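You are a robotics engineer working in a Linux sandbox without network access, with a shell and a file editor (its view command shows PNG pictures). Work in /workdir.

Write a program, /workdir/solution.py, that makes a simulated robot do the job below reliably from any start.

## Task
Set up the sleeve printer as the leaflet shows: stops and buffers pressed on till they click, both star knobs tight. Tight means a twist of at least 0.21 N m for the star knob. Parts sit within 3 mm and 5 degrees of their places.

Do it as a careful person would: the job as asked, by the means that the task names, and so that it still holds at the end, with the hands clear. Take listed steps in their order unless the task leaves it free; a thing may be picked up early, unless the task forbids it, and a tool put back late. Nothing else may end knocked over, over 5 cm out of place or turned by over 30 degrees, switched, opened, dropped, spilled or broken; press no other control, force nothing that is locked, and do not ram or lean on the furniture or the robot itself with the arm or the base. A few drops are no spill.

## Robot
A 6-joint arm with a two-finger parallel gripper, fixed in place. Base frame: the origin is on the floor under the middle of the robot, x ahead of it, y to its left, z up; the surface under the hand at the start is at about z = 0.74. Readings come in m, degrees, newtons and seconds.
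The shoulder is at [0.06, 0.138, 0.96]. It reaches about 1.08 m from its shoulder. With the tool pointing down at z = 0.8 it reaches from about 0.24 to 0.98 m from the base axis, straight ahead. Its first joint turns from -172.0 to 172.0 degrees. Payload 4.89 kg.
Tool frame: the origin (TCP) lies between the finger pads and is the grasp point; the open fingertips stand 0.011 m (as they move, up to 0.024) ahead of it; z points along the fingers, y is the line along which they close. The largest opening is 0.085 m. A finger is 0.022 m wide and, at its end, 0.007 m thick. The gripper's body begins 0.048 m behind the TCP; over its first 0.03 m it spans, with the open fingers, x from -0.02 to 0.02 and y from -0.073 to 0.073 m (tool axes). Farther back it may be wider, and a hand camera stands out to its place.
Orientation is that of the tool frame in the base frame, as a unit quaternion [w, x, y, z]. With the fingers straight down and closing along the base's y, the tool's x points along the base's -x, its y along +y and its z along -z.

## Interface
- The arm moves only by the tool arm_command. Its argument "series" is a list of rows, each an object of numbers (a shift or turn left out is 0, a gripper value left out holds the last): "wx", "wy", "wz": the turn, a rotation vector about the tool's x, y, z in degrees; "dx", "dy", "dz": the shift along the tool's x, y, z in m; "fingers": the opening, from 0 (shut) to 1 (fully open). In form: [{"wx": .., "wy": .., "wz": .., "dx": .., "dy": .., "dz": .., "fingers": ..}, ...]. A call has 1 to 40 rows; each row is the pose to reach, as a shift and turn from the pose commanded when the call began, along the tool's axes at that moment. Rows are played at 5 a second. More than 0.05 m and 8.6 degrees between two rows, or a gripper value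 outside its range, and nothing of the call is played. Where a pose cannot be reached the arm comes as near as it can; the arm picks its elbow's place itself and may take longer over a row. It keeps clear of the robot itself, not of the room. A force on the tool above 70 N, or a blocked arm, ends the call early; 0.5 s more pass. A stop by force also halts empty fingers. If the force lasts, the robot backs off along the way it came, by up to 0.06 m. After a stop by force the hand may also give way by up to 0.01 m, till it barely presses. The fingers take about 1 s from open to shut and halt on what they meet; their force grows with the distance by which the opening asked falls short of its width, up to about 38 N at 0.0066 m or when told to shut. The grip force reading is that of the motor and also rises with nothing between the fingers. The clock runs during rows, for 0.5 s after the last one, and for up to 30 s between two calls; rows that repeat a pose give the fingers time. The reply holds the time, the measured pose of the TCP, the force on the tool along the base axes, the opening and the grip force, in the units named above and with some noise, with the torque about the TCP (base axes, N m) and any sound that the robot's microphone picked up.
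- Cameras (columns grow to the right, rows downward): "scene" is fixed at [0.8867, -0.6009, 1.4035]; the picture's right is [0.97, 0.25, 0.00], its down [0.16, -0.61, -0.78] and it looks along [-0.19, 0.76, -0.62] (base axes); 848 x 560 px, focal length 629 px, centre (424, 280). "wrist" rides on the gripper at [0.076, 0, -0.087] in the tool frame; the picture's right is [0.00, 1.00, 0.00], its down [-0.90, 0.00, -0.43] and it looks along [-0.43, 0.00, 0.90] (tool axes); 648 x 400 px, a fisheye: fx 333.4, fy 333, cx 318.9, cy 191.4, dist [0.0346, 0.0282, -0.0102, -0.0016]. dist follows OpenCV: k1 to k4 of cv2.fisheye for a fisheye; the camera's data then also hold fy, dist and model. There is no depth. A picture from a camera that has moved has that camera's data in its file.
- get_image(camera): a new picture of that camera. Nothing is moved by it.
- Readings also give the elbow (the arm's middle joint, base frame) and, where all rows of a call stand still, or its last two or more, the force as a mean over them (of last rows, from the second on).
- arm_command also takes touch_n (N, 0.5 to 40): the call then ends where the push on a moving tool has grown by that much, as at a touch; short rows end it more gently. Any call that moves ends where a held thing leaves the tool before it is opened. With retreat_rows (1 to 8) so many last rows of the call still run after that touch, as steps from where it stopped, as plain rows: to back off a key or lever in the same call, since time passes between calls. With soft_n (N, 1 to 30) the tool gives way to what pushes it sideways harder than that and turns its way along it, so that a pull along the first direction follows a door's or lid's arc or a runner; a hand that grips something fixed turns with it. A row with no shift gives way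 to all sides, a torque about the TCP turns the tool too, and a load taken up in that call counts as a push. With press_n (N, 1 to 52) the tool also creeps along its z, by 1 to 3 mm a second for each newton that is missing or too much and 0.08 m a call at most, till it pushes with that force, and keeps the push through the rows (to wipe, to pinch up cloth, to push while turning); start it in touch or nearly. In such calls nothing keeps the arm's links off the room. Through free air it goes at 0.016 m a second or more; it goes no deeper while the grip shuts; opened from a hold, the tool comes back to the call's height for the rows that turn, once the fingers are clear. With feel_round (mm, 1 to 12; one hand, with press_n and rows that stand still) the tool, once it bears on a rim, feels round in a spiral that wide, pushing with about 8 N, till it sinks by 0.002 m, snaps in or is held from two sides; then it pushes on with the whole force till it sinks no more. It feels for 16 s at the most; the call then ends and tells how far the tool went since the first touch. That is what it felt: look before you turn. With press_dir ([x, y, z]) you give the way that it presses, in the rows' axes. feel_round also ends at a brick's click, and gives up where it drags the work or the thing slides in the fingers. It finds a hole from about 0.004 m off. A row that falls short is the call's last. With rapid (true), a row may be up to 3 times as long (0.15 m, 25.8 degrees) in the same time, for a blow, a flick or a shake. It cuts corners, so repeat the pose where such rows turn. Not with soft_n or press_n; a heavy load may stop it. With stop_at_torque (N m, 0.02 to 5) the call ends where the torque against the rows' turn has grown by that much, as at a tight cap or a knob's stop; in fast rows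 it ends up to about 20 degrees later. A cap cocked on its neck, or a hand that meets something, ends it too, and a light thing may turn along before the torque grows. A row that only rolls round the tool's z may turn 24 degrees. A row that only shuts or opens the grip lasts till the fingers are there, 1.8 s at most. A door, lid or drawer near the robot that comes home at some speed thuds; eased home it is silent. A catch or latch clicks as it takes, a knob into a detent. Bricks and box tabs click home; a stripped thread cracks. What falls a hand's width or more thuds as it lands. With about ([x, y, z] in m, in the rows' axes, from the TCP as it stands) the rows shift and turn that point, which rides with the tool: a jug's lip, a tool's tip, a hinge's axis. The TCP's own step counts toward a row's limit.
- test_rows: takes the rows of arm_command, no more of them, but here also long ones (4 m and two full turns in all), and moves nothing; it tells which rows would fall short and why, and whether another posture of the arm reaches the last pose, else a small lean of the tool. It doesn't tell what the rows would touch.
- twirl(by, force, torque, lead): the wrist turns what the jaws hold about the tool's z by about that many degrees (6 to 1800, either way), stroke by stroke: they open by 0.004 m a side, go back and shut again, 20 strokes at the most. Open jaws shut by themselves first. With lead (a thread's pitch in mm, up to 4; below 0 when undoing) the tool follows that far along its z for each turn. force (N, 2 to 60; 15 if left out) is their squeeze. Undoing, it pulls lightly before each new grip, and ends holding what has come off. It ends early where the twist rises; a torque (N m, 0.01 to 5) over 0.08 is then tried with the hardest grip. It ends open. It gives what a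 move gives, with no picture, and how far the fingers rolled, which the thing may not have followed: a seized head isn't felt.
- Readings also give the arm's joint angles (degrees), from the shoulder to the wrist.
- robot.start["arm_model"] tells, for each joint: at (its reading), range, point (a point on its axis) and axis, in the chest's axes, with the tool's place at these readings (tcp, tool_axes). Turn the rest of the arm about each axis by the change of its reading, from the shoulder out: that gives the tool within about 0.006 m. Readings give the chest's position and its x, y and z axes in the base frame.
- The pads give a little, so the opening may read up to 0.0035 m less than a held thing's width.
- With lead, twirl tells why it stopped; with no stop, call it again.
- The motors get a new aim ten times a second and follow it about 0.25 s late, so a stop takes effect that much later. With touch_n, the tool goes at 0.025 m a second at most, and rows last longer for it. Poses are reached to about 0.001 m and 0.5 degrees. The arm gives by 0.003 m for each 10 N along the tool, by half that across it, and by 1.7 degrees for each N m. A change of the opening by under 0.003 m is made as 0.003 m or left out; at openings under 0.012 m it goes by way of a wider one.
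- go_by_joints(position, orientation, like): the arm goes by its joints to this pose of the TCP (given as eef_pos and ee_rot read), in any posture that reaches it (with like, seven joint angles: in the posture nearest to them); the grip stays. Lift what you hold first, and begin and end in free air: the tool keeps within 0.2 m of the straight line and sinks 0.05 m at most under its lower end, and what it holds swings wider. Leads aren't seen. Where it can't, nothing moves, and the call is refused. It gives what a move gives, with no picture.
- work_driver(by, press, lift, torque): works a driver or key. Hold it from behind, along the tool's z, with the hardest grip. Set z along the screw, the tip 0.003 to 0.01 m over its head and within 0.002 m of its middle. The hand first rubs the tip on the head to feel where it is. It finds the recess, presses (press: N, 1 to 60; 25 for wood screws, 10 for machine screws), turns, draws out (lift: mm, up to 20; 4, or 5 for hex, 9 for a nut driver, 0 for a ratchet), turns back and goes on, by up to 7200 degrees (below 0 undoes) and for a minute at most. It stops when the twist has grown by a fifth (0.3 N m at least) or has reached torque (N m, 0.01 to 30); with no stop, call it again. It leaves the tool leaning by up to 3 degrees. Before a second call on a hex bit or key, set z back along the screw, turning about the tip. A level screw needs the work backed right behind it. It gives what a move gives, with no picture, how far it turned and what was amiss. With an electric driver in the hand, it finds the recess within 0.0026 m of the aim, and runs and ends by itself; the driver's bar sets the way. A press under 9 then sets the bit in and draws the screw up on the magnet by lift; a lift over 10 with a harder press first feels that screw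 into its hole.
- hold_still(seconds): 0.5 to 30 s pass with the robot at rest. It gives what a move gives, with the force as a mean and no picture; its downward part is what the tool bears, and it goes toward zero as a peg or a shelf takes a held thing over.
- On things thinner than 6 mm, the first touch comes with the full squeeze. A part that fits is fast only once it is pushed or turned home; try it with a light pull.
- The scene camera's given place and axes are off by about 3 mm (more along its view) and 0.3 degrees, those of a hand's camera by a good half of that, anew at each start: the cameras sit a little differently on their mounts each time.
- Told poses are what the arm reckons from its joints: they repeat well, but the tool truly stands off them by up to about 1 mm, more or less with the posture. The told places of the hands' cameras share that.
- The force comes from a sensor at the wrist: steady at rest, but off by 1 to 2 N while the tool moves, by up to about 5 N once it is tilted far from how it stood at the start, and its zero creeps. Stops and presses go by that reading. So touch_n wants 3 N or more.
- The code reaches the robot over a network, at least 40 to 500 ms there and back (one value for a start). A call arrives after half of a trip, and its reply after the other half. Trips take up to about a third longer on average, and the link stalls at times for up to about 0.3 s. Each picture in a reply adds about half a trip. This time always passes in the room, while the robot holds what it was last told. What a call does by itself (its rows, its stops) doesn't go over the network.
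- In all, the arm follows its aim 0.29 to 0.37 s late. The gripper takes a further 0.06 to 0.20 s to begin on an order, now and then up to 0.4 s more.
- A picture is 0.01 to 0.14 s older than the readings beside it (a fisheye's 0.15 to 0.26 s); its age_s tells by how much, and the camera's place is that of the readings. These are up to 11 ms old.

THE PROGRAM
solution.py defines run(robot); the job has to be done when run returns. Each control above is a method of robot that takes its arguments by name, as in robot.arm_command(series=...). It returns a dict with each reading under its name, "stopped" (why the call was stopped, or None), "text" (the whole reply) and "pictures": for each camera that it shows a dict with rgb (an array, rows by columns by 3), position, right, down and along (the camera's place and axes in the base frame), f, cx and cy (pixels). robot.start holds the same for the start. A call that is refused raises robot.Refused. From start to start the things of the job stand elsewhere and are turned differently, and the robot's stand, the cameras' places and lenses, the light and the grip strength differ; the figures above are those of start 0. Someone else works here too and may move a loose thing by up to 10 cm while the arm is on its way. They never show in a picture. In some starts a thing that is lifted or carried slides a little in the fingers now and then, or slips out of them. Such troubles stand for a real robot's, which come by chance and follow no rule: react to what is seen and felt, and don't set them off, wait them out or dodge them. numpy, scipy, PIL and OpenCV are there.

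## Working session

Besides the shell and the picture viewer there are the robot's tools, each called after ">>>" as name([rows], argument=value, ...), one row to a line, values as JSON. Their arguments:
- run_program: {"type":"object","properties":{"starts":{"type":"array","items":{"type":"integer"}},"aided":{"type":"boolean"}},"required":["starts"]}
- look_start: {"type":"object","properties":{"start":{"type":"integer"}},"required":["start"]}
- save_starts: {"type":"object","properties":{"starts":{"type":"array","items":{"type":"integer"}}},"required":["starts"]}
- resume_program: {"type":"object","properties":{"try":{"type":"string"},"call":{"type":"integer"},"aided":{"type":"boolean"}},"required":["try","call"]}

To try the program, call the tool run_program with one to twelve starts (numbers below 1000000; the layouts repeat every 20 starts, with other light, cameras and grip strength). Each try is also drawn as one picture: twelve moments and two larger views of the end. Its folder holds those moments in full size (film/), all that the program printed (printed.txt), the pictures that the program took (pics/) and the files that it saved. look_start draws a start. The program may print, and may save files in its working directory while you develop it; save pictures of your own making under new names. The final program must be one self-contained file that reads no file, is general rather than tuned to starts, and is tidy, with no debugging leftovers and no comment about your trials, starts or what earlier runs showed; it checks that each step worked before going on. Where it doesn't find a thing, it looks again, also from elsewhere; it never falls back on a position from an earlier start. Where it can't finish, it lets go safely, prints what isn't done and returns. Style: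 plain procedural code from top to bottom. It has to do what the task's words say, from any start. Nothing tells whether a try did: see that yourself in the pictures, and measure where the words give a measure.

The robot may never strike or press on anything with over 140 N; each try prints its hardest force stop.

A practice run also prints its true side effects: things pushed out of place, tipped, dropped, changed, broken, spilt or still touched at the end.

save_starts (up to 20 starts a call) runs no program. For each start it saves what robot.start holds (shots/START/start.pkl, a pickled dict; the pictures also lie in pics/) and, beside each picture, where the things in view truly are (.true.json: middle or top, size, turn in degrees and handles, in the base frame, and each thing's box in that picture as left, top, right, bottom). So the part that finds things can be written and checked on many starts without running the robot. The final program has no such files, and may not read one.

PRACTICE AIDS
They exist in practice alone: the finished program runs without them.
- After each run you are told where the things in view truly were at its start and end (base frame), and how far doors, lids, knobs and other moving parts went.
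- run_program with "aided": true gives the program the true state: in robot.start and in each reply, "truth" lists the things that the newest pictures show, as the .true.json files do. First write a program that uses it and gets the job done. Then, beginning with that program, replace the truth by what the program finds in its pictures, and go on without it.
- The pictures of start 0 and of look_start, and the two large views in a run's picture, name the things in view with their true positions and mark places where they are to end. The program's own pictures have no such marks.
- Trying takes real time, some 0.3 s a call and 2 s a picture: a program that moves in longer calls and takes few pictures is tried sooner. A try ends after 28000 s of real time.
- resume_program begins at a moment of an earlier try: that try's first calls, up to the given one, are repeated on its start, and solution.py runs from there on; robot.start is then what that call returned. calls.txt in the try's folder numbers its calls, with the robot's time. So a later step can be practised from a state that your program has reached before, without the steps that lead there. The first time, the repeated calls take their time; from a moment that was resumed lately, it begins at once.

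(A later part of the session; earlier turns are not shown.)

View /workdir/v/a.png

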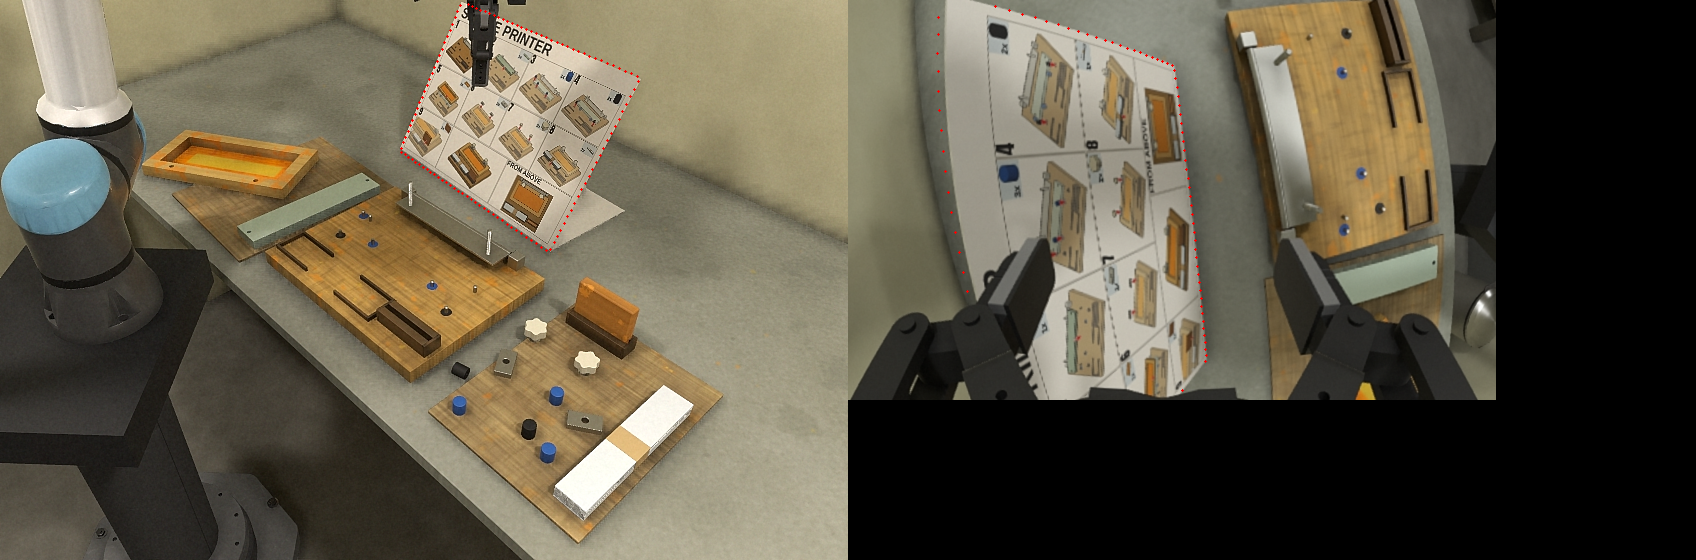

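```bash
cd /workdir; wc -l src/*.py dev/*.py; cat src/10_geometry.py src/20_shapes.py
```

```text
   73 src/10_geometry.py
  221 src/20_shapes.py
  142 src/30_vision.py
  111 src/40_search.py
  127 src/50_motion.py
   40 src/60_calibrate.py
   33 dev/aid.py
   31 dev/cal.py
   29 dev/env.py
   69 dev/exp1.py
   40 dev/fit0.py
   19 dev/geo1.py
   43 dev/geo2.py
   30 dev/geo3.py
   39 dev/geo4.py
   23 dev/geo5.py
   23 dev/geo6.py
   23 dev/geo7.py
   66 dev/lib0.py
   15 dev/show.py
   24 dev/survey.py
   15 dev/t1.py
   11 dev/t2.py
   29 dev/t3.py
   18 dev/t4.py
   25 dev/t5.py
    9 dev/t6.py
   19 dev/t7.py
   13 dev/t8.py
   13 dev/truth.py
 1373 total
"""Sets up the sleeve printer in the order of its leaflet.

Lengths are in mm and angles in degrees. A pose is a 4 x 4 matrix. A thing is a dict with
its kind and its pose; its own frame has the origin in the middle of its underside.
"""
import itertools

import cv2
import numpy as np
from numpy.linalg import inv, norm
from scipy.optimize import least_squares
from scipy.spatial.transform import Rotation

UP = np.array([0.0, 0.0, 1.0])

state = {}


# ---------------------------------------------------------------- geometry

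def unit(vectors):
    return vectors / (np.sqrt(np.einsum("...i,...i", vectors, vectors))[..., None] + 1e-12)


def pose(place=(0, 0, 0), turn=(0, 0, 0)):
    """The pose with this place and rotation vector; rows of them give a stack of poses."""
    place, turn = np.broadcast_arrays(np.asarray(place, float), np.asarray(turn, float))
    frame = np.zeros(place.shape[:-1] + (4, 4))
    frame[..., :3, :3] = Rotation.from_rotvec(np.array(turn), degrees=True).as_matrix()
    frame[..., :3, 3] = place
    frame[..., 3, 3] = 1
    return frame


def frame_of(place, x_axis, z_axis):
    frame = pose(place)
    z_axis = unit(np.asarray(z_axis, float))
    y_axis = unit(np.cross(z_axis, x_axis))
    frame[:3, :3] = np.column_stack([np.cross(y_axis, z_axis), y_axis, z_axis])
    return frame


def turn_of(frame):
    return Rotation.from_matrix(frame[:3, :3]).as_rotvec(degrees=True)


def heading(angle):
    return np.array([np.cos(np.radians(angle)), np.sin(np.radians(angle)), 0.0])


def angle_between(a, b):
    return np.degrees(np.arctan2(norm(np.cross(a, b)), np.dot(a, b)))


def tilt_of(frame):
    return angle_between(frame[:3, 2], UP)


def turned(frame, vectors):
    return np.asarray(vectors) @ np.swapaxes(frame[..., :3, :3], -1, -2)


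def placed(frame, points):
    shift = frame[:3, 3] if frame.ndim == 2 else frame[:, None, :3, 3]
    return turned(frame, points) + shift


def moved(frame, shift=(0, 0, 0), turn=(0, 0, 0), about=None):
    """The pose turned about a point and then shifted, both along the base's axes."""
    about = frame[:3, 3] if about is None else about
    return pose(about + np.asarray(shift), turn) @ pose(-about) @ frame


# ---------------------------------------------------------------- shapes

# The least and the greatest tone of each colour: log(red / green), log(blue / green) and
# log(green), all against the grey of the table.
COLOURS = {
    None: [(9, 9, 9), (9, 9, 9)],
    "mint": [(-0.15, -0.1, -0.6), (-0.05, 0.1, 1)],
    "blue": [(-0.9, 0.3, -3), (-0.14, 1.3, 1)],
    "black": [(-0.1, 0, -4), (0.08, 0.3, -0.5)],
    "hole": [(-0.3, -1, -4), (0.6, 0.4, -0.4)],
    "cream": [(-0.02, -0.08, 0.25), (0.07, 0.08, 1)],
    "steel": [(-0.04, -0.1, -0.3), (0.05, 0.2, 1)],
    "white": [(-0.07, 0.07, 0.4), (0.04, 0.25, 1)],
    "paper": [(-0.05, -0.05, 0.25), (0.08, 0.2, 1)],
    "orange": [(0.28, -1, -0.7), (0.5, -0.35, 0.5)],
    "mesh": [(0.14, -3, -1), (0.8, -0.8, 0.7)],
    "pine": [(0.17, -0.8, -0.6), (0.4, -0.33, 0.6)],
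    "ply": [(0.1, -0.34, -0.6), (0.2, -0.13, 0.5)],
    "brown": [(0.1, -0.35, -2), (0.3, 0, -0.4)],
}
TONES = np.array(list(COLOURS.values()), np.float32)


def rectangle(length, width, x=0.0, y=0.0):
    return np.array([[-1, -1], [1, -1], [1, 1], [-1, 1]]) * [length / 2, width / 2] + [x, y]


def circle(radius, x=0.0, y=0.0, lobes=0.0, corners=24):
    angle = np.arange(corners) * 2 * np.pi / corners
    radii = radius + lobes * np.cos(6 * angle)
    return np.column_stack([x + radii * np.cos(angle), y + radii * np.sin(angle)])


def edge(start, end, left_face, right_face, sharp, colour, spacing):
    """Rows of: point, direction, the normals of both faces, sharpness and colour."""
    start, end = np.array(start, float), np.array(end, float)
    count = max(1, round(norm(end - start) / spacing))
    return [np.r_[start + (end - start) * (i + 0.5) / count, unit(end - start),
                  left_face, right_face, sharp, list(COLOURS).index(colour)] for i in range(count)]


def prism(outline, bottom, top, spacing, colour=None):
    """The edges of an upright body; an outline that runs clockwise makes an opening."""
    rows = []
    for before, a, b in zip(np.roll(outline, 1, 0), outline, np.roll(outline, -1, 0)):
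        side, last = (unit(np.cross(np.r_[d, 0], UP)) for d in (b - a, a - before))
        rows += edge([*a, top], [*b, top], UP, side, True, colour, spacing)
        rows += edge([*b, bottom], [*a, bottom], -UP, side, True, colour, spacing)
        rows += edge([*a, bottom], [*a, top], last, side, side @ last < 0.1, colour, spacing)
    return rows


def mark(outline, height, colour=None, spacing=9.0, facing=1):
    """The edges of a hole or a patch in a face that looks up, or down if facing is -1."""
    outline = outline[::facing]
    return [row for a, b in zip(outline, np.roll(outline, -1, 0))
            for row in edge([*a, height], [*b, height], facing * UP, 0 * UP, False, colour, spacing)]


def block(length, width, bottom, top, x=0.0, y=0.0, radius=0.0):
    """A solid for clearances: its pose, its half sizes and the radius of its upright corners."""
    return pose([x, y, (bottom + top) / 2]), np.array([length, width, top - bottom]) / 2, radius


def rod(radius, bottom, top, x=0.0, y=0.0):
    return block(2 * radius, 2 * radius, bottom, top, x, y, radius)


def shape(size, cue, edges, solids=None, rests=(0,), alike=180, cues_at=((0, 0),)):
    """A kind of thing. The cue is the colour, width and height of the patch that gives it away,
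    rests are the tilts at which it may lie, and it is the same after a turn by alike."""
    return {"size": np.array(size, float), "cue": cue, "edges": np.array(edges), "rests": rests,
            "solids": solids or [block(*size[:2], 0, size[2])], "alike": alike, "cues_at": cues_at}


def plug(height, colour):
    edges = prism(circle(9), 0, height, 4, colour) + mark(circle(3, corners=8), 0, facing=-1)
    return shape((18, 18, height), (colour, 18, 11), edges, [rod(9, 0, height)], (0, 90, 45), 15)


TABLE = 740.0
DECK = 27.4
BOARDS = ("parts board", "screen board")
FURNITURE = ("base", "leaflet", *BOARDS)
STOP_PINS = [(-141.5, 38), (-70, -0.5), (70, -0.5)]
BUFFER_PINS = [(-125, -24.5), (125, -24.5)]
BED_PINS = [(-123, 38), (123, 38)]
STUDS = [(-90, 100.5), (90, 100.5)]
CRADLE = (-52, -94)
SLOT = (120, -94)
RACK = (-55, 120)
PIN_TOP = DECK + 10
HINGE_TOP = DECK + 19.6
STUD_TOP = DECK + 65.5
HOLDER_TOP = DECK + 22.5

DISCS = np.array([row for pins, colour in ((STOP_PINS, "blue"), (BUFFER_PINS, "hole"))
                  for pin in pins for row in mark(circle(8.4, *pin), DECK, colour)])

SHAPES = {
    "base": shape(
        (350, 280, DECK), ("blue", 14, DECK),
        prism(rectangle(350, 280), 0, DECK - 0.6, 16, "pine") + list(DISCS)
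        + prism(rectangle(99.7, 31, *SLOT), DECK, HOLDER_TOP, 10, "brown")
        + mark(rectangle(91.5, 7.6, *SLOT), HOLDER_TOP),
        [block(350, 280, 0, DECK), block(99.7, 31, DECK, HOLDER_TOP, *SLOT),
         block(226, 46, DECK, HINGE_TOP, 0, 108), block(266, 18, DECK, DECK + 24, 0, 129)]
        + [block(4, 55, DECK, DECK + 7.4, CRADLE[0] + 114.5 * side, CRADLE[1]) for side in (-1, 1)]
        + [block(78, 4, DECK, DECK + 7.4, CRADLE[0] + 75 * end, CRADLE[1] + 25.5 * side)
           for end in (-1, 1) for side in (-1, 1)]
        + [rod(4, HINGE_TOP, STUD_TOP, *stud) for stud in STUDS]
        + [rod(2.5, DECK, PIN_TOP, *pin) for pin in STOP_PINS + BUFFER_PINS + BED_PINS],
        alike=360, cues_at=STOP_PINS),
    "parts board": shape(
        (245, 310, 6), ("ply", 245, 6),
        prism(rectangle(245, 310), 0, 6, 12, "ply")
        + prism(rectangle(99.7, 31, *RACK), 6, 28.5, 8, "brown"),
        [block(245, 310, 0, 6), block(99.7, 31, 6, 28.5, *RACK)], alike=360),
    "screen board": shape((255, 330, 6), ("ply", 200, 6), prism(rectangle(255, 330), 0, 6, 12, "ply")),
    "leaflet": shape(
        (420, 297, 2), ("paper", 250, 132), mark(rectangle(420, 297), 2, "paper", 12),
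        [block(420, 297, -60, 2)], (63,), 360),
    "bed": shape(
        (262, 56, 18), ("mint", 120, 18),
        prism(rectangle(262, 56), 0, 18, 8, "mint")
        + [row for x in (-123, 123) for row in mark(circle(3.4, x, corners=16), 18, "hole")]),
    "stop": plug(19, "blue"),
    "buffer": plug(20, "black"),
    "screen": shape(
        (300, 150, 22), ("mesh", 120, 2),
        prism(rectangle(300, 150), 0, 22, 12, "pine") + prism(rectangle(250, 100)[::-1], 1, 22, 12)
        + mark(rectangle(250, 100), 22, "mesh", 14)
        + [row for x in (-90, 90) for row in mark(circle(4.65, x, 62.5), 22, "hole")],
        [block(300, 150, 0, 1)] + [block(300, 25, 0, 22, 0, y) for y in (-62.5, 62.5)]
        + [block(25, 150, 0, 22, x) for x in (-137.5, 137.5)], alike=360),
    "plate": shape(
        (44, 24, 9), ("hole", 9.5, 9),
        prism(rectangle(44, 24), 0, 9, 4, "steel") + mark(circle(4.75), 9, "hole")),
    "knob": shape(
        (34, 30.6, 24), ("cream", 30, 20),
        prism(circle(15.2, lobes=1.8, corners=36), 10, 24, 7, "cream")
        + prism(circle(9), 0, 10, 5, "cream") + mark(circle(4, corners=12), 0, facing=-1),
        [rod(9, 0, 10), rod(15.2, 10, 24)], (0, 90, 65, 180), 60),
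    "pack": shape(
        (222, 44, 20), ("white", 120, 20),
        prism(rectangle(222, 44), 0, 20, 8, "white") + mark(rectangle(30, 44), 20, "pine")),
    "squeegee": shape(
        (90, 17, 78), ("orange", 40, 55), prism(rectangle(88.5, 15.8), 22.5, 77.3, 6, "orange"),
        [block(90, 17, 22, 78), block(90, 6, 0, 22)], (0, 85)),
}


def finger_reach(opening):
    """How far the fingertips stand ahead of the TCP; they swing forward as they shut."""
    return np.sqrt(57.5 ** 2 - (opening / 2 - 5.7) ** 2) - 33


def hand_solids(opening):
    tip, gap = finger_reach(opening), opening / 2
    solids = [rod(42, -260, -62), block(38, 32, -120, -82, 81), block(25, 36, -125, -80, -52.5)]
    for side in (-1, 1):
        solids += [block(width, depth, tip - root, tip - end, 0, side * (gap + depth / 2))
                   for width, depth, root, end in
                   [(22, 7.5, 38, 0), (20, 13.5, 45, 12), (30, 22, 60, 38), (36, 31, 62, 44)]]
        solids.append(block(39, 60 + gap / 6, -90, tip - 60, 0, side * (35 + gap / 12)))
    return solids


def solids_of(things):
    return [(thing["pose"] @ frame, half, radius) for thing in things
            for frame, half, radius in SHAPES[thing["kind"]]["solids"]]


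def distance_to(solids, points, limit=30.0):
    """The distance of each point from the nearest solid: below 0 inside, at most the limit."""
    flat = points.reshape(-1, 3)
    nearest = np.full(len(flat), limit)
    low, high = flat.min(axis=0) - limit, flat.max(axis=0) + limit
    for frame, half, radius in solids:
        extent = np.abs(frame[:3, :3]) @ half
        if np.all(frame[:3, 3] + extent > low) and np.all(frame[:3, 3] - extent < high):
            x, y, z = np.abs(frame[:3, :3].T @ (flat - frame[:3, 3]).T) - half[:, None]
            near = np.flatnonzero((x < limit) & (y < limit) & (z < limit))
            x, y = x[near] + radius, y[near] + radius
            side = np.hypot(np.maximum(x, 0), np.maximum(y, 0)) + np.minimum(np.maximum(x, y), 0) - radius
            nearest[near] = np.minimum(nearest[near], np.maximum(side, z[near]))
    return nearest.reshape(points.shape[:-1])


def surface_of(solids, spacing):
    """Points spread over the solids' faces and edges."""
    points = []
    for frame, half, radius in solids:
        grid = np.array(list(itertools.product(
            *(np.linspace(-h, h, int(np.ceil(2 * h / spacing)) + 1) for h in half))))
        grid = grid[np.any(np.abs(grid) > half - 1e-6, axis=1)]
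        core = np.clip(grid[:, :2], radius - half[:2], half[:2] - radius)
        beyond = grid[:, :2] - core
        grid[:, :2] = core + unit(beyond) * np.abs(beyond).max(axis=1, keepdims=True)
        points.append(placed(frame, grid))
    return np.concatenate(points)


def ground_under(points, things):
    """The height of the table, or of the highest flat-lying solid, under each point."""
    heights = np.full(points.shape[:-1], state["table"])
    for frame, half, _ in solids_of(things):
        if tilt_of(frame) < 8 and min(half[:2]) > 10:
            over = np.all(np.abs((points[..., :2] - frame[:2, 3]) @ frame[:2, :2]) < half[:2], axis=-1)
            heights[over] = np.maximum(heights[over], frame[2, 3] + half[2])
    return heights


def middle_of(thing):
    return placed(thing["pose"], UP * SHAPES[thing["kind"]]["size"][2] / 2)


def others_than(thing):
    return [other for other in state["things"] if other is not thing]
```

```bash
cd /workdir; cat src/30_vision.py src/40_search.py
```

```text
# ---------------------------------------------------------------- pictures

PINHOLE = (1 / 3, 2 / 15, 17 / 315, 62 / 2835)  # a plain lens, written as a fisheye's series


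def camera_of(picture):
    """The pose of the camera that took the picture: right, down and along."""
    return picture["fixed at"] if "fixed at" in picture else picture["tool"] @ state["mount"]


def pixels(picture, points):
    lens = picture["lens"]
    x, y, z = np.moveaxis(placed(inv(camera_of(picture)), points).astype(np.float32), -1, 0)
    radius = np.sqrt(x * x + y * y) + 1e-6
    angle = np.minimum(np.arctan2(radius, z), 1.4)
    bend = np.zeros_like(angle)
    for k in lens.get("dist", PINHOLE)[::-1]:
        bend = (bend + float(k)) * angle * angle
    scale = angle * (1 + bend) / radius
    return np.stack([x * scale * lens["f"] + lens["cx"], y * scale * lens.get("fy", lens["f"]) + lens["cy"]], -1)


def in_frame(picture, spots, margin=4):
    height, width = picture["smooth"].shape[:2]
    column, row = spots[..., 0], spots[..., 1]
    return (column > margin) & (column < width - margin) & (row > margin) & (row < height - margin)


def sampled(image, spots):
    return cv2.remap(image, spots.astype(np.float32), None, cv2.INTER_LINEAR, borderMode=cv2.BORDER_REPLICATE)


def tones_of(picture):
    red, green, blue = np.moveaxis(np.log(picture["smooth"] / picture.get("grey", state["grey"]) + 0.04), -1, 0)
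    return np.dstack([red - green, blue - green, green]).astype(np.float32)


def grey_in(pictures):
    """The colour of the table, which most of the pictures show."""
    colours = np.concatenate([picture["smooth"][::4, ::4].reshape(-1, 3) for picture in pictures])
    least, most = colours.min(axis=1), colours.max(axis=1)
    return np.median(colours[(least > 0.7 * most) & (most > 80) & (most < 190)], axis=0)


def likeness(tones, limits):
    """From 0 to 1: how well the tones lie within the limits of a colour."""
    inside = np.minimum(tones - limits[..., 0, :], limits[..., 1, :] - tones) / np.float32([0.04, 0.06, 0.2])
    return np.clip(1 + np.minimum(np.minimum(inside[..., 0], inside[..., 1]), inside[..., 2]), 0, 1)


def open_view(picture, things=()):
    """A mask of the pixels in which neither the fingers nor these things are seen."""
    mask = np.ones(picture["smooth"].shape[:2], np.float32)
    fingers = [(picture["tool"] @ frame, *rest) for frame, *rest in hand_solids(picture["opening"])[3:]]
    for solid in fingers + solids_of(things):
        corners = pixels(picture, surface_of([solid], 100))
        cv2.fillConvexPoly(mask, cv2.convexHull(corners.round().astype(np.int32)), 0)
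    return cv2.erode(mask, np.ones((7, 7)), borderValue=0)


def hidden(picture, points, things):
    """Which points the hand or one of the things hides in the picture."""
    solids = solids_of(things) + [(picture["tool"] @ frame, half + 0.8, radius)
                                  for frame, half, radius in hand_solids(picture["opening"])[3:]]
    toward = camera_of(picture)[:3, 3] - points
    length = norm(toward, axis=-1, keepdims=True)
    steps = np.concatenate([np.minimum(np.geomspace(3, 200, 45), length - 30),
                            np.maximum(length - np.arange(40, 130, 3.0), 3)], axis=-1)
    rays = points[:, None] + unit(toward)[:, None] * steps[..., None]
    return (distance_to(solids, rays, limit=0.0) < -0.4).any(axis=1)


def outline_in(picture, edges, frames):
    """For edges at these poses: the points, a step of one pixel outward, which of them show
    in the picture, and which belong to an outline, with the colour on the inner side only."""
    points = placed(frames, edges[:, :3])
    sight = points - camera_of(picture)[:3, 3]
    length = np.sqrt(np.einsum("...i,...i", sight, sight))
    left, right = (np.einsum("...i,...i", turned(frames, edges[:, i:i + 3]), sight) < -0.02 * length
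                   for i in (6, 9))
    step = unit(np.cross(sight, turned(frames, edges[:, 3:6])))
    step *= (np.where(left, length, -length) / picture["lens"]["f"])[..., None]
    shown = (left ^ right) | (left & right & (edges[:, 12] > 0))
    return points, step, shown & in_frame(picture, pixels(picture, points)), left ^ right


def find_edges(picture, edges, frame, things, reach):
    """Looks for each edge point within so many pixels. Gives the points found, the normals of
    the planes through the camera that they lie in, and how many points were in sight."""
    points, step, shown, _ = outline_in(picture, edges, frame)
    if shown.any():
        shown[shown] = ~hidden(picture, points[shown], things)
    if not shown.any():
        return np.zeros((0, 3)), np.zeros((0, 3)), 0
    edges, points, step = edges[shown], points[shown], step[shown]
    offsets = np.arange(-reach - 0.75, reach + 0.76, 0.25)
    profile = sampled(picture["smooth"], pixels(picture, points[:, None] + step[:, None] * offsets[:, None]))
    slope = norm(profile[:, 4:] - profile[:, :-4], axis=-1)
    offsets = offsets[2:-2]
    peaks = (slope[:, 1:-1] >= slope[:, :-2]) & (slope[:, 1:-1] > slope[:, 2:])
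    best = (peaks * slope[:, 1:-1] * (1 - 0.5 * (offsets[1:-1] / reach) ** 2)).argmax(axis=1) + 1
    rows = np.arange(len(best))
    before, peak, after = (slope[rows, best + i] for i in (-1, 0, 1))
    found = peaks[rows, best - 1] & (peak > 3.5)
    shift = offsets[best] + 0.125 * (before - after) / np.minimum(before - 2 * peak + after, -1e-6)
    camera = camera_of(picture)
    sight = points + step * shift[:, None] - camera[:3, 3]
    normals = unit(np.cross(sight, turned(frame, edges[:, 3:6]))) @ camera[:3, :3]
    return edges[found, :3], normals[found], len(edges)


def misfit(picture, points, normals, frame):
    """How many pixels the thing's points at this pose lie off the edges that were found."""
    seen = placed(inv(camera_of(picture)) @ frame, points)
    return (unit(seen) * normals).sum(-1) * picture["lens"]["f"]


def fit(thing, pictures, freedom, reaches=(3, 2, 1.5), edges=None, axes=np.eye(3), others=None):
    """Fits a thing to the edges in the pictures. Freedom tells how far it may well be off: three
    shifts and three turns along the axes. Gives it with the share of its edges that fit."""
    edges = SHAPES[thing["kind"]]["edges"] if edges is None else edges
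    others = others_than(thing) if others is None else others
    middle = middle_of(thing)

    def varied(change):
        return moved(thing["pose"], *((change * freedom).reshape(2, 3) @ axes.T), middle)

    def errors(change):
        frame = varied(change)
        return np.concatenate([misfit(picture, points, normals, frame)
                               for picture, (points, normals, _) in zip(pictures, found)] + [change * 0.3])

    change = np.zeros(6)
    for reach in reaches:
        now = {**thing, "pose": varied(change)}
        found = [find_edges(picture, edges, now["pose"], others + [now], reach) for picture in pictures]
        change = least_squares(errors, change, loss="cauchy", f_scale=reach / 3, xtol=1e-3, ftol=1e-3).x
    count = sum(count for _, _, count in found)
    share = (np.abs(errors(change)[:-6]) < 0.8).sum() / max(count, 12)
    return {**thing, "pose": varied(change), "share": share, "count": count}


# ---------------------------------------------------------------- finding things

def cue_spots(kind, pictures):
    """Places on the table, the likeliest first, at which the pictures agree on a kind's cue."""
    colour, width, height = SHAPES[kind]["cue"]
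    spacing = float(np.clip(width / 5, 2.5, 8))
    grid = np.moveaxis(np.mgrid[-150:1250:spacing, -600:1000:spacing, :1][..., 0], 0, -1)
    below = [thing for thing in state["things"] if thing["kind"] in ("base", "bed", "screen", *BOARDS)]
    grid[..., 2] = ground_under(grid, [] if kind in FURNITURE else below) + height
    votes, views = np.zeros((2, *grid.shape[:2]), np.float32)
    for picture in pictures:
        spots = pixels(picture, grid)
        weight = sampled(open_view(picture), spots) * (norm(grid - camera_of(picture)[:3, 3], axis=-1) < 650)
        votes += weight * sampled(likeness(tones_of(picture), np.float32(COLOURS[colour])), spots)
        views += weight
    agreed = votes / (views + 0.5)
    near, wide = (cv2.GaussianBlur(agreed, (0, 0), width / spacing * share) for share in (0.3, 0.9))
    strength = near - wide
    if kind == "plate":
        strength -= 2 * np.maximum(wide - 0.25, 0)
    size = 2 * int(width / spacing / 2) + 1
    peaks = (strength == cv2.dilate(strength, np.ones((size, size)))) & (strength > 0.07)
    spots = grid[peaks][np.argsort(-strength[peaks])]
    taken = [thing for thing in state["things"] if kind not in FURNITURE or thing["kind"] in FURNITURE]
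    return [spot for spot in spots if distance_to(solids_of(taken), spot[None])[0] > 1]


def best_views(pictures, spot, count):
    """The nearest pictures in which nothing tall hides the spot."""
    tall = [thing for thing in state["things"] if thing["kind"] in ("leaflet", "squeegee")]
    clear = [picture for picture in pictures if in_frame(picture, pixels(picture, spot[None]), 12)[0]
             and not hidden(picture, spot[None], tall)[0]]
    return sorted(clear, key=lambda picture: norm(camera_of(picture)[:3, 3] - spot))[:count]


def evidence(edges, frames, views, reach):
    """For each pose: how many of the edges show a contrast, and the right colour, within so
    many pixels, less those that don't; and the share of its outline that has the colour."""
    limits = TONES[edges[:, 13].astype(int)]
    score, coloured, outlined = np.zeros((3, len(frames)))
    for picture, tones, mask in views:
        points, step, shown, outline = outline_in(picture, edges, frames)
        inner, outer = (pixels(picture, points + step * reach * side) for side in (-1, 1))
        weight = shown * sampled(mask, inner)
        inner, outer = sampled(tones, inner), sampled(tones, outer)
        contrast = np.minimum(np.abs(inner - outer) @ np.float32([3, 3, 3.5]), 1)
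        outline = outline & (edges[:, 13] > 0)
        inner, outer = likeness(inner, limits) * outline, likeness(outer, limits) * outline
        score += (weight * (contrast - 0.55 + 0.8 * (inner - outer))).sum(axis=1)
        coloured += (weight * inner).sum(axis=1)
        outlined += (weight * outline).sum(axis=1)
    return score, coloured / np.maximum(outlined, 1)


def home_in(kind, frames, views, spread):
    """The pose that best suits the views: the best of the guesses are varied, ever less widely."""
    model, chance = SHAPES[kind], state["chance"]
    length, _, height = model["size"]
    sway = kind not in FURNITURE
    frames, count = frames @ pose(UP * height / 2), max(len(frames), 250)
    for size in np.geomspace(spread, 0.4, int(np.log(spread / 0.4) / np.log(1.6)) + 2):
        frames = frames[np.arange(count) % len(frames)]
        noise = chance.normal(size=(count, 6)) * size * (np.arange(count) >= 20)[:, None]
        lift = min(1, 3 / size)
        tip = lift * (size < 8) * sway
        frames[:, :3, :3] = pose(turn=noise[:, 3:] * [tip, tip, 1] * 115 / length)[:, :3, :3] @ frames[:, :3, :3]
        frames[:, :3, 3] += noise[:, :3] * [1, 1, lift * (sway or 0.2)]
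        edges = model["edges"][chance.permutation(len(model["edges"]))[:90 if size > 1.5 else 160]]
        score, _ = evidence(edges, frames @ pose(-UP * height / 2), views, max(1.3, size))
        frames, count = frames[np.argsort(-score)[:20]], 250
    return frames[0] @ pose(-UP * height / 2)


def judged(thing, views):
    """The thing fitted to the views, with the evidence for it."""
    freedom = (3, 3, 1, 0, 0, 2) if thing["kind"] in FURNITURE else (3, 3, 3, 6, 6, 6)
    thing = fit(thing, [view[0] for view in views], freedom)
    score, colour = evidence(SHAPES[thing["kind"]]["edges"], thing["pose"][None], views, 1.8)
    return {**thing, "score": score[0], "colour": colour[0]}


def gap_below(thing):
    """How far the thing is from the table or the nearest other thing; below 0 if it cuts in."""
    points = placed(thing["pose"], surface_of(SHAPES[thing["kind"]]["solids"], 6))
    return min(distance_to(solids_of(others_than(thing)), points).min(), points[:, 2].min() - state["table"])


def identify(kind, spot, pictures):
    """The thing of this kind that would best explain a cue at the spot, or None."""
    model, chance = SHAPES[kind], state["chance"]
    length, _, height = model["size"]
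    covers = [thing for thing in state["things"] if kind in BOARDS and thing["kind"] not in BOARDS]
    views = [(picture, tones_of(picture), open_view(picture, covers))
             for picture in best_views(pictures, spot, 6 if kind in FURNITURE else 4)]
    if len(views) < 2:
        return None
    count, spread = 1500 if length > 100 else 300, model["cue"][1] / 5
    guesses = []
    for rest in model["rests"]:
        cues = np.array(model["cues_at"])[chance.integers(len(model["cues_at"]), size=count)]
        cues = np.column_stack([cues, np.full(count, height / 2 if rest else model["cue"][2])])
        yaw, spin = UP * chance.uniform(0, 360, (2, count, 1))
        frames = pose(spot, yaw) @ pose(turn=(rest, 0, 0)) @ pose(turn=spin * (model["alike"] < 180)) @ pose(-cues)
        guesses.append(judged({"kind": kind, "pose": home_in(kind, frames, views, spread)}, views))
    best = max(guesses, key=lambda guess: guess["score"])
    for turn in (90, 180, 270) if kind in BOARDS else (180,) * (kind == "screen"):
        frame = home_in(kind, best["pose"][None] @ pose(turn=UP * turn), views, 3 if turn == 180 else 20)
        guesses.append(judged({"kind": kind, "pose": frame}, views))
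    return max(guesses, key=lambda guess: guess["score"])
```

```bash
cd /workdir; cat src/50_motion.py src/60_calibrate.py; cat dev/aid.py dev/survey.py
```

```text
# ---------------------------------------------------------------- the arm

SHOULDER = np.array([60.0, 0.0, 960.0])
FULL_OPENING = 85.3


def note(reply):
    """Keeps the readings of a reply."""
    w, x, y, z = reply["ee_rot"]
    state["tool"] = pose(np.array(reply["eef_pos"]) * 1000, Rotation.from_quat([x, y, z, w]).as_rotvec(degrees=True))
    state["opening"] = reply["width"] * 1000
    state["force"] = np.array(reply["force"])
    return reply


def told_camera(raw):
    return frame_of(np.array(raw["position"]) * 1000, raw["right"], raw["along"])


def picture_from(raw, camera="wrist"):
    picture = {"smooth": cv2.GaussianBlur(raw["rgb"].astype(np.float32), (0, 0), 0.6), "lens": raw,
               "tool": state["tool"], "opening": state["opening"]}
    if camera == "scene":
        picture.update({"fixed at": told_camera(raw), "grey": grey_in([picture])})
    return picture


def take_picture(camera="wrist"):
    return picture_from(state["robot"].get_image(camera=camera)["pictures"][camera], camera)


def wrist_axis(place, along):
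    """For the tool at a place, pointing along a direction: the axis of the fifth joint and
    how far the upper arm and forearm have to stretch."""
    wrist = place - 242 * along - SHOULDER
    swing = np.arctan2(wrist[1], wrist[0]) - np.arcsin(min(1.0, 133.4 / norm(wrist[:2])))
    across = heading(np.degrees(swing) + 90)
    ahead = unit(np.cross(along, across))
    return ahead, norm(wrist - 100 * ahead - 133.4 * across)


def roll_of(tool):
    ahead = wrist_axis(tool[:3, 3], tool[:3, 2])[0]
    return np.degrees(np.arctan2(ahead @ tool[:3, 1], -ahead @ tool[:3, 0]))


def in_reach(tool, spare=0.0):
    stretch = wrist_axis(tool[:3, 3], tool[:3, 2])[1]
    return 230 < stretch < 810 - spare and abs(roll_of(tool)) < 172 - spare / 2


def way_between(start, end, step=45.0):
    """Poses from one to the other: straight, eased at both ends, never past the wrist's stop."""
    rolls = roll_of(start), roll_of(end)
    swing = angle_between(start[:3, 2], end[:3, 2]) + abs(rolls[1] - rolls[0])
    swing += angle_between(*(wrist_axis(tool[:3, 3], tool[:3, 2])[0] for tool in (start, end)))
    count = int(np.ceil(1.3 * max(norm(end[:3, 3] - start[:3, 3]) / step, swing / (step / 6), 0.5)))
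    way = []
    for share in np.arange(1, count + 1) / count:
        share -= 0.3 * np.sin(2 * np.pi * share) / (2 * np.pi)
        between = start + (end - start) * share
        place, along = between[:3, 3], unit(between[:3, 2])
        roll = rolls[0] + (rolls[1] - rolls[0]) * share
        way.append(frame_of(place, -wrist_axis(place, along)[0], along) @ pose(turn=UP * roll))
    return way


def row_of(change, opening=None):
    values = np.r_[change[:3, 3] / 1000, turn_of(change)]
    row = dict(zip(("dx", "dy", "dz", "wx", "wy", "wz"), values.tolist()))
    if opening is not None:
        row["fingers"] = float(np.clip(opening / FULL_OPENING, 0, 1))
    return row


def command(changes, opening=None, **options):
    """Plays changes of the tool's pose, given along the tool's own axes."""
    return note(state["robot"].arm_command(series=[row_of(change, opening) for change in changes], **options))


def follow(way, opening=None):
    """Goes through the poses and comes to rest. Tells whether nothing stopped the arm."""
    while way:
        part, way = way[:20], way[20:]
        part += [] if way else part[-1:] * 2
        ahead = inv(state["tool"])
        changes = [ahead @ tool for tool in part]
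        if norm(changes[0][:3, 3]) > 49 or norm(turn_of(changes[0])) > 8.4:
            return False
        if command(changes, opening)["stopped"]:
            return False
    return True


def shift_by(shift, step=15.0, opening=None, **options):
    """Moves straight, along the base's axes, and keeps the tool's direction as it is."""
    count = int(np.ceil(max(norm(shift) / step, 1)))
    along = np.asarray(shift) @ state["tool"][:3, :3]
    return command([pose(along * min(i / count, 1)) for i in range(1, count + 3)], opening, **options)


def set_opening(opening):
    return command([pose()] * 3, opening)


def settle_at(tool, point=(0, 0, 0), tolerance=0.3, turn_tolerance=0.6):
    """Brings a point of the tool close to where it is at the given pose, sideways and in turn.

    The arm leaves out corrections that are finer than its smallest step, so each one is made
    by way of a short detour, until the reading is good."""
    for attempt in range(14):
        turn = turn_of(tool @ inv(state["tool"]))
        shift = placed(tool, point) - placed(state["tool"], point)
        askew = abs(turn[2]) > turn_tolerance or norm(turn[:2]) > 0.5
        slack = 1 + attempt / 10
        if not askew and norm(shift[:2]) < tolerance * slack and abs(shift[2]) < 1.5:
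            return
        turn = turn * (np.abs(turn) > [0.3, 0.3, turn_tolerance])
        shift, turn = (v - np.clip(v, -limit, limit) / 2 for v, limit in ((shift, 0.5), (turn, 0.25)))
        side = heading(137.5 * attempt) * (2.2 + 0.37 * (attempt % 4))
        swing = UP * (abs(turn[2]) > 0) * (1.1 + 0.17 * (attempt % 5)) * (-1) ** attempt
        about = placed(state["tool"], point)
        detour, goal = (inv(state["tool"]) @ moved(state["tool"], shift + side * far, turn + swing * far, about)
                        for far in (1, 0))
        command([detour, goal, goal, goal])


# ---------------------------------------------------------------- calibration

def view_of(target, azimuth, distance, lean=0.0):
    """The tool's pose from which the wrist camera sees the target in the middle of its picture.
    The camera stands toward the azimuth from the target; a lean brings it lower."""
    tool = frame_of((0, 0, 0), heading(azimuth), -UP) @ pose(turn=(0, -lean, 0))
    return moved(tool, target - placed(tool @ state["mount"], UP * distance))


def calibrate(base, pictures):
    """Fits the wrist camera's mount and the base's pose together to the five coloured discs."""
    found = []
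    for picture in pictures:
        alone = fit(base, [picture], (5, 5, 5, 0, 0, 1), (6, 4, 2), DISCS)
        found.append(find_edges(picture, DISCS, alone["pose"], [alone], 1.5))
    mount = state["mount"]

    def errors(change):
        state["mount"] = mount @ pose(change[:3], change[3:6])
        frame = moved(base["pose"], change[6:9], change[9:])
        return np.concatenate([misfit(picture, points, normals, frame)
                               for picture, (points, normals, _) in zip(pictures, found)] + [change * 0.02])

    change = np.zeros(12)
    for scale in (4, 0.4):
        change = least_squares(errors, change, loss="cauchy", f_scale=scale).x
    base["pose"] = moved(base["pose"], change[6:9], change[9:])
    return errors(change)[:-12]


def begin(robot):
    state.clear()
    state.update(robot=robot, things=[])
    note(robot.start)
    cameras = {name: frame_of(np.array(raw["position"]) * 1000, raw["right"], raw["along"])
               for name, raw in robot.start["pictures"].items()}
    state["mount"] = inv(state["tool"]) @ cameras["wrist"]
    state["scene camera"] = cameras["scene"]


# ---- dev helpers (not in the final program)
import pickle, time
np.set_printoptions(suppress=True, precision=2, linewidth=200)
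NAMES = {'printer base':'base','printing bed':'bed','orange screen':'screen','clamp plate':'plate','small squeegee':'squeegee','blank sleeve pack':'pack','register stop':'stop','rubber buffer':'buffer','star knob':'knob','press parts board':'parts board','screen board':'screen board'}
def from_truth(truth):
    out=[]
    for t in truth:
        if t['name'] in NAMES:
            k=NAMES[t['name']]; c=np.array(t['centre'])*1000; c[2]-=t['size'][2]*500
            out.append(dict(kind=k,pose=pose(c,UP*t['yaw']),tilt=t['tilt']))
    return out
def pp(T): return f"{T[:3,3].round(2)} {turn_of(T).round(2)}"
def brief(r):
    keep=[l for l in r['text'].split('\n') if not l.startswith(('joint','elbow','chest','ee_rot'))]
    return ' | '.join(keep)+(' STOP '+str(r['stopped']) if r['stopped'] else '')
def goto(T,opening=None,step=45.):
    ok=follow(way_between(state['tool'],T,step),opening)
    if not ok: print('goto failed',pp(T),pp(state['tool']))
    return ok
def hop(T,opening=None,z=900,step=45.):
    a=state['tool']; a2=moved(a,UP*max(0,z-a[2,3])); b2=moved(T,UP*max(0,z-T[2,3]))
    ok=follow(way_between(a,a2,step)+way_between(a2,b2,step)+way_between(b2,T,step),opening)
    if not ok: print('hop failed',pp(T),pp(state['tool']))
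def save(name,obj): pickle.dump(obj,open(name+'.pkl','wb'))
def slim(p): return {k:v for k,v in p.items() if k not in('rgb','smooth')}
def dev_calibrate(base):
    pics=[]; c=placed(base['pose'],[0,0,DECK])
    radial=np.degrees(np.arctan2(c[1],c[0]-60))+180
    for az,lean in [(-135,0),(-135,-35),(-45,20),(-45,-30),(45,20),(45,-30),(135,0),(135,-35)]:
        T=view_of(c,radial+az,260,lean); goto(T); pics.append(take_picture())
    e=calibrate(base,pics); e=calibrate(base,pics)
    print('cal',len(e),np.median(np.abs(e)),pp(state['mount']),pp(base['pose']))
    return pics
def run(robot):
    begin(robot); truth=list(robot.start['truth']); W=from_truth(truth)
    base=[t for t in W if t['kind']=='base'][0]; state['things']=[base]
    D=dict(mount0=state['mount'].copy(),scene=robot.start['pictures']['scene'],scenecam=state['scene camera'])
    seen={}
    def shot():
        r=robot.get_image(camera='wrist')
        for t in r['truth']: seen[(t['name'],tuple(t['centre']))]=t
        return slim(picture_from(r['pictures']['wrist']))
    for t in truth: seen[(t['name'],tuple(t['centre']))]=t
    D['A']=[]
    for az in range(-15,85,16):
        p=SHOULDER+heading(az)*(720-az*1.5); p[2]=740
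        goto(view_of(p,az-90,440,-20)); D['A'].append(shot())
    D['cal']=[slim(p) for p in dev_calibrate(base)]
    W=from_truth(seen.values()); by={t['kind']:t for t in W}
    c1=by['parts board']['pose'][:3,3] if 'parts board' in by else by['squeegee']['pose'][:3,3]-heading(45)*120
    c2=by['screen board']['pose'][:3,3] if 'screen board' in by else (by['bed']['pose'][:3,3]+by['screen']['pose'][:3,3])/2
    for name,c,azs in (('SB',c2,(260,180,100)),('PB',c1,(100,180,260))):
        D[name]=[]; radial=np.degrees(np.arctan2(c[1],c[0]-60))
        for az in azs:
            hop(view_of(c,radial+az,340,-5),z=950); D[name].append(shot())
    D.update(mount=state['mount'],base=base['pose'],truth=list(seen.values()))
    save('survey',D)
```

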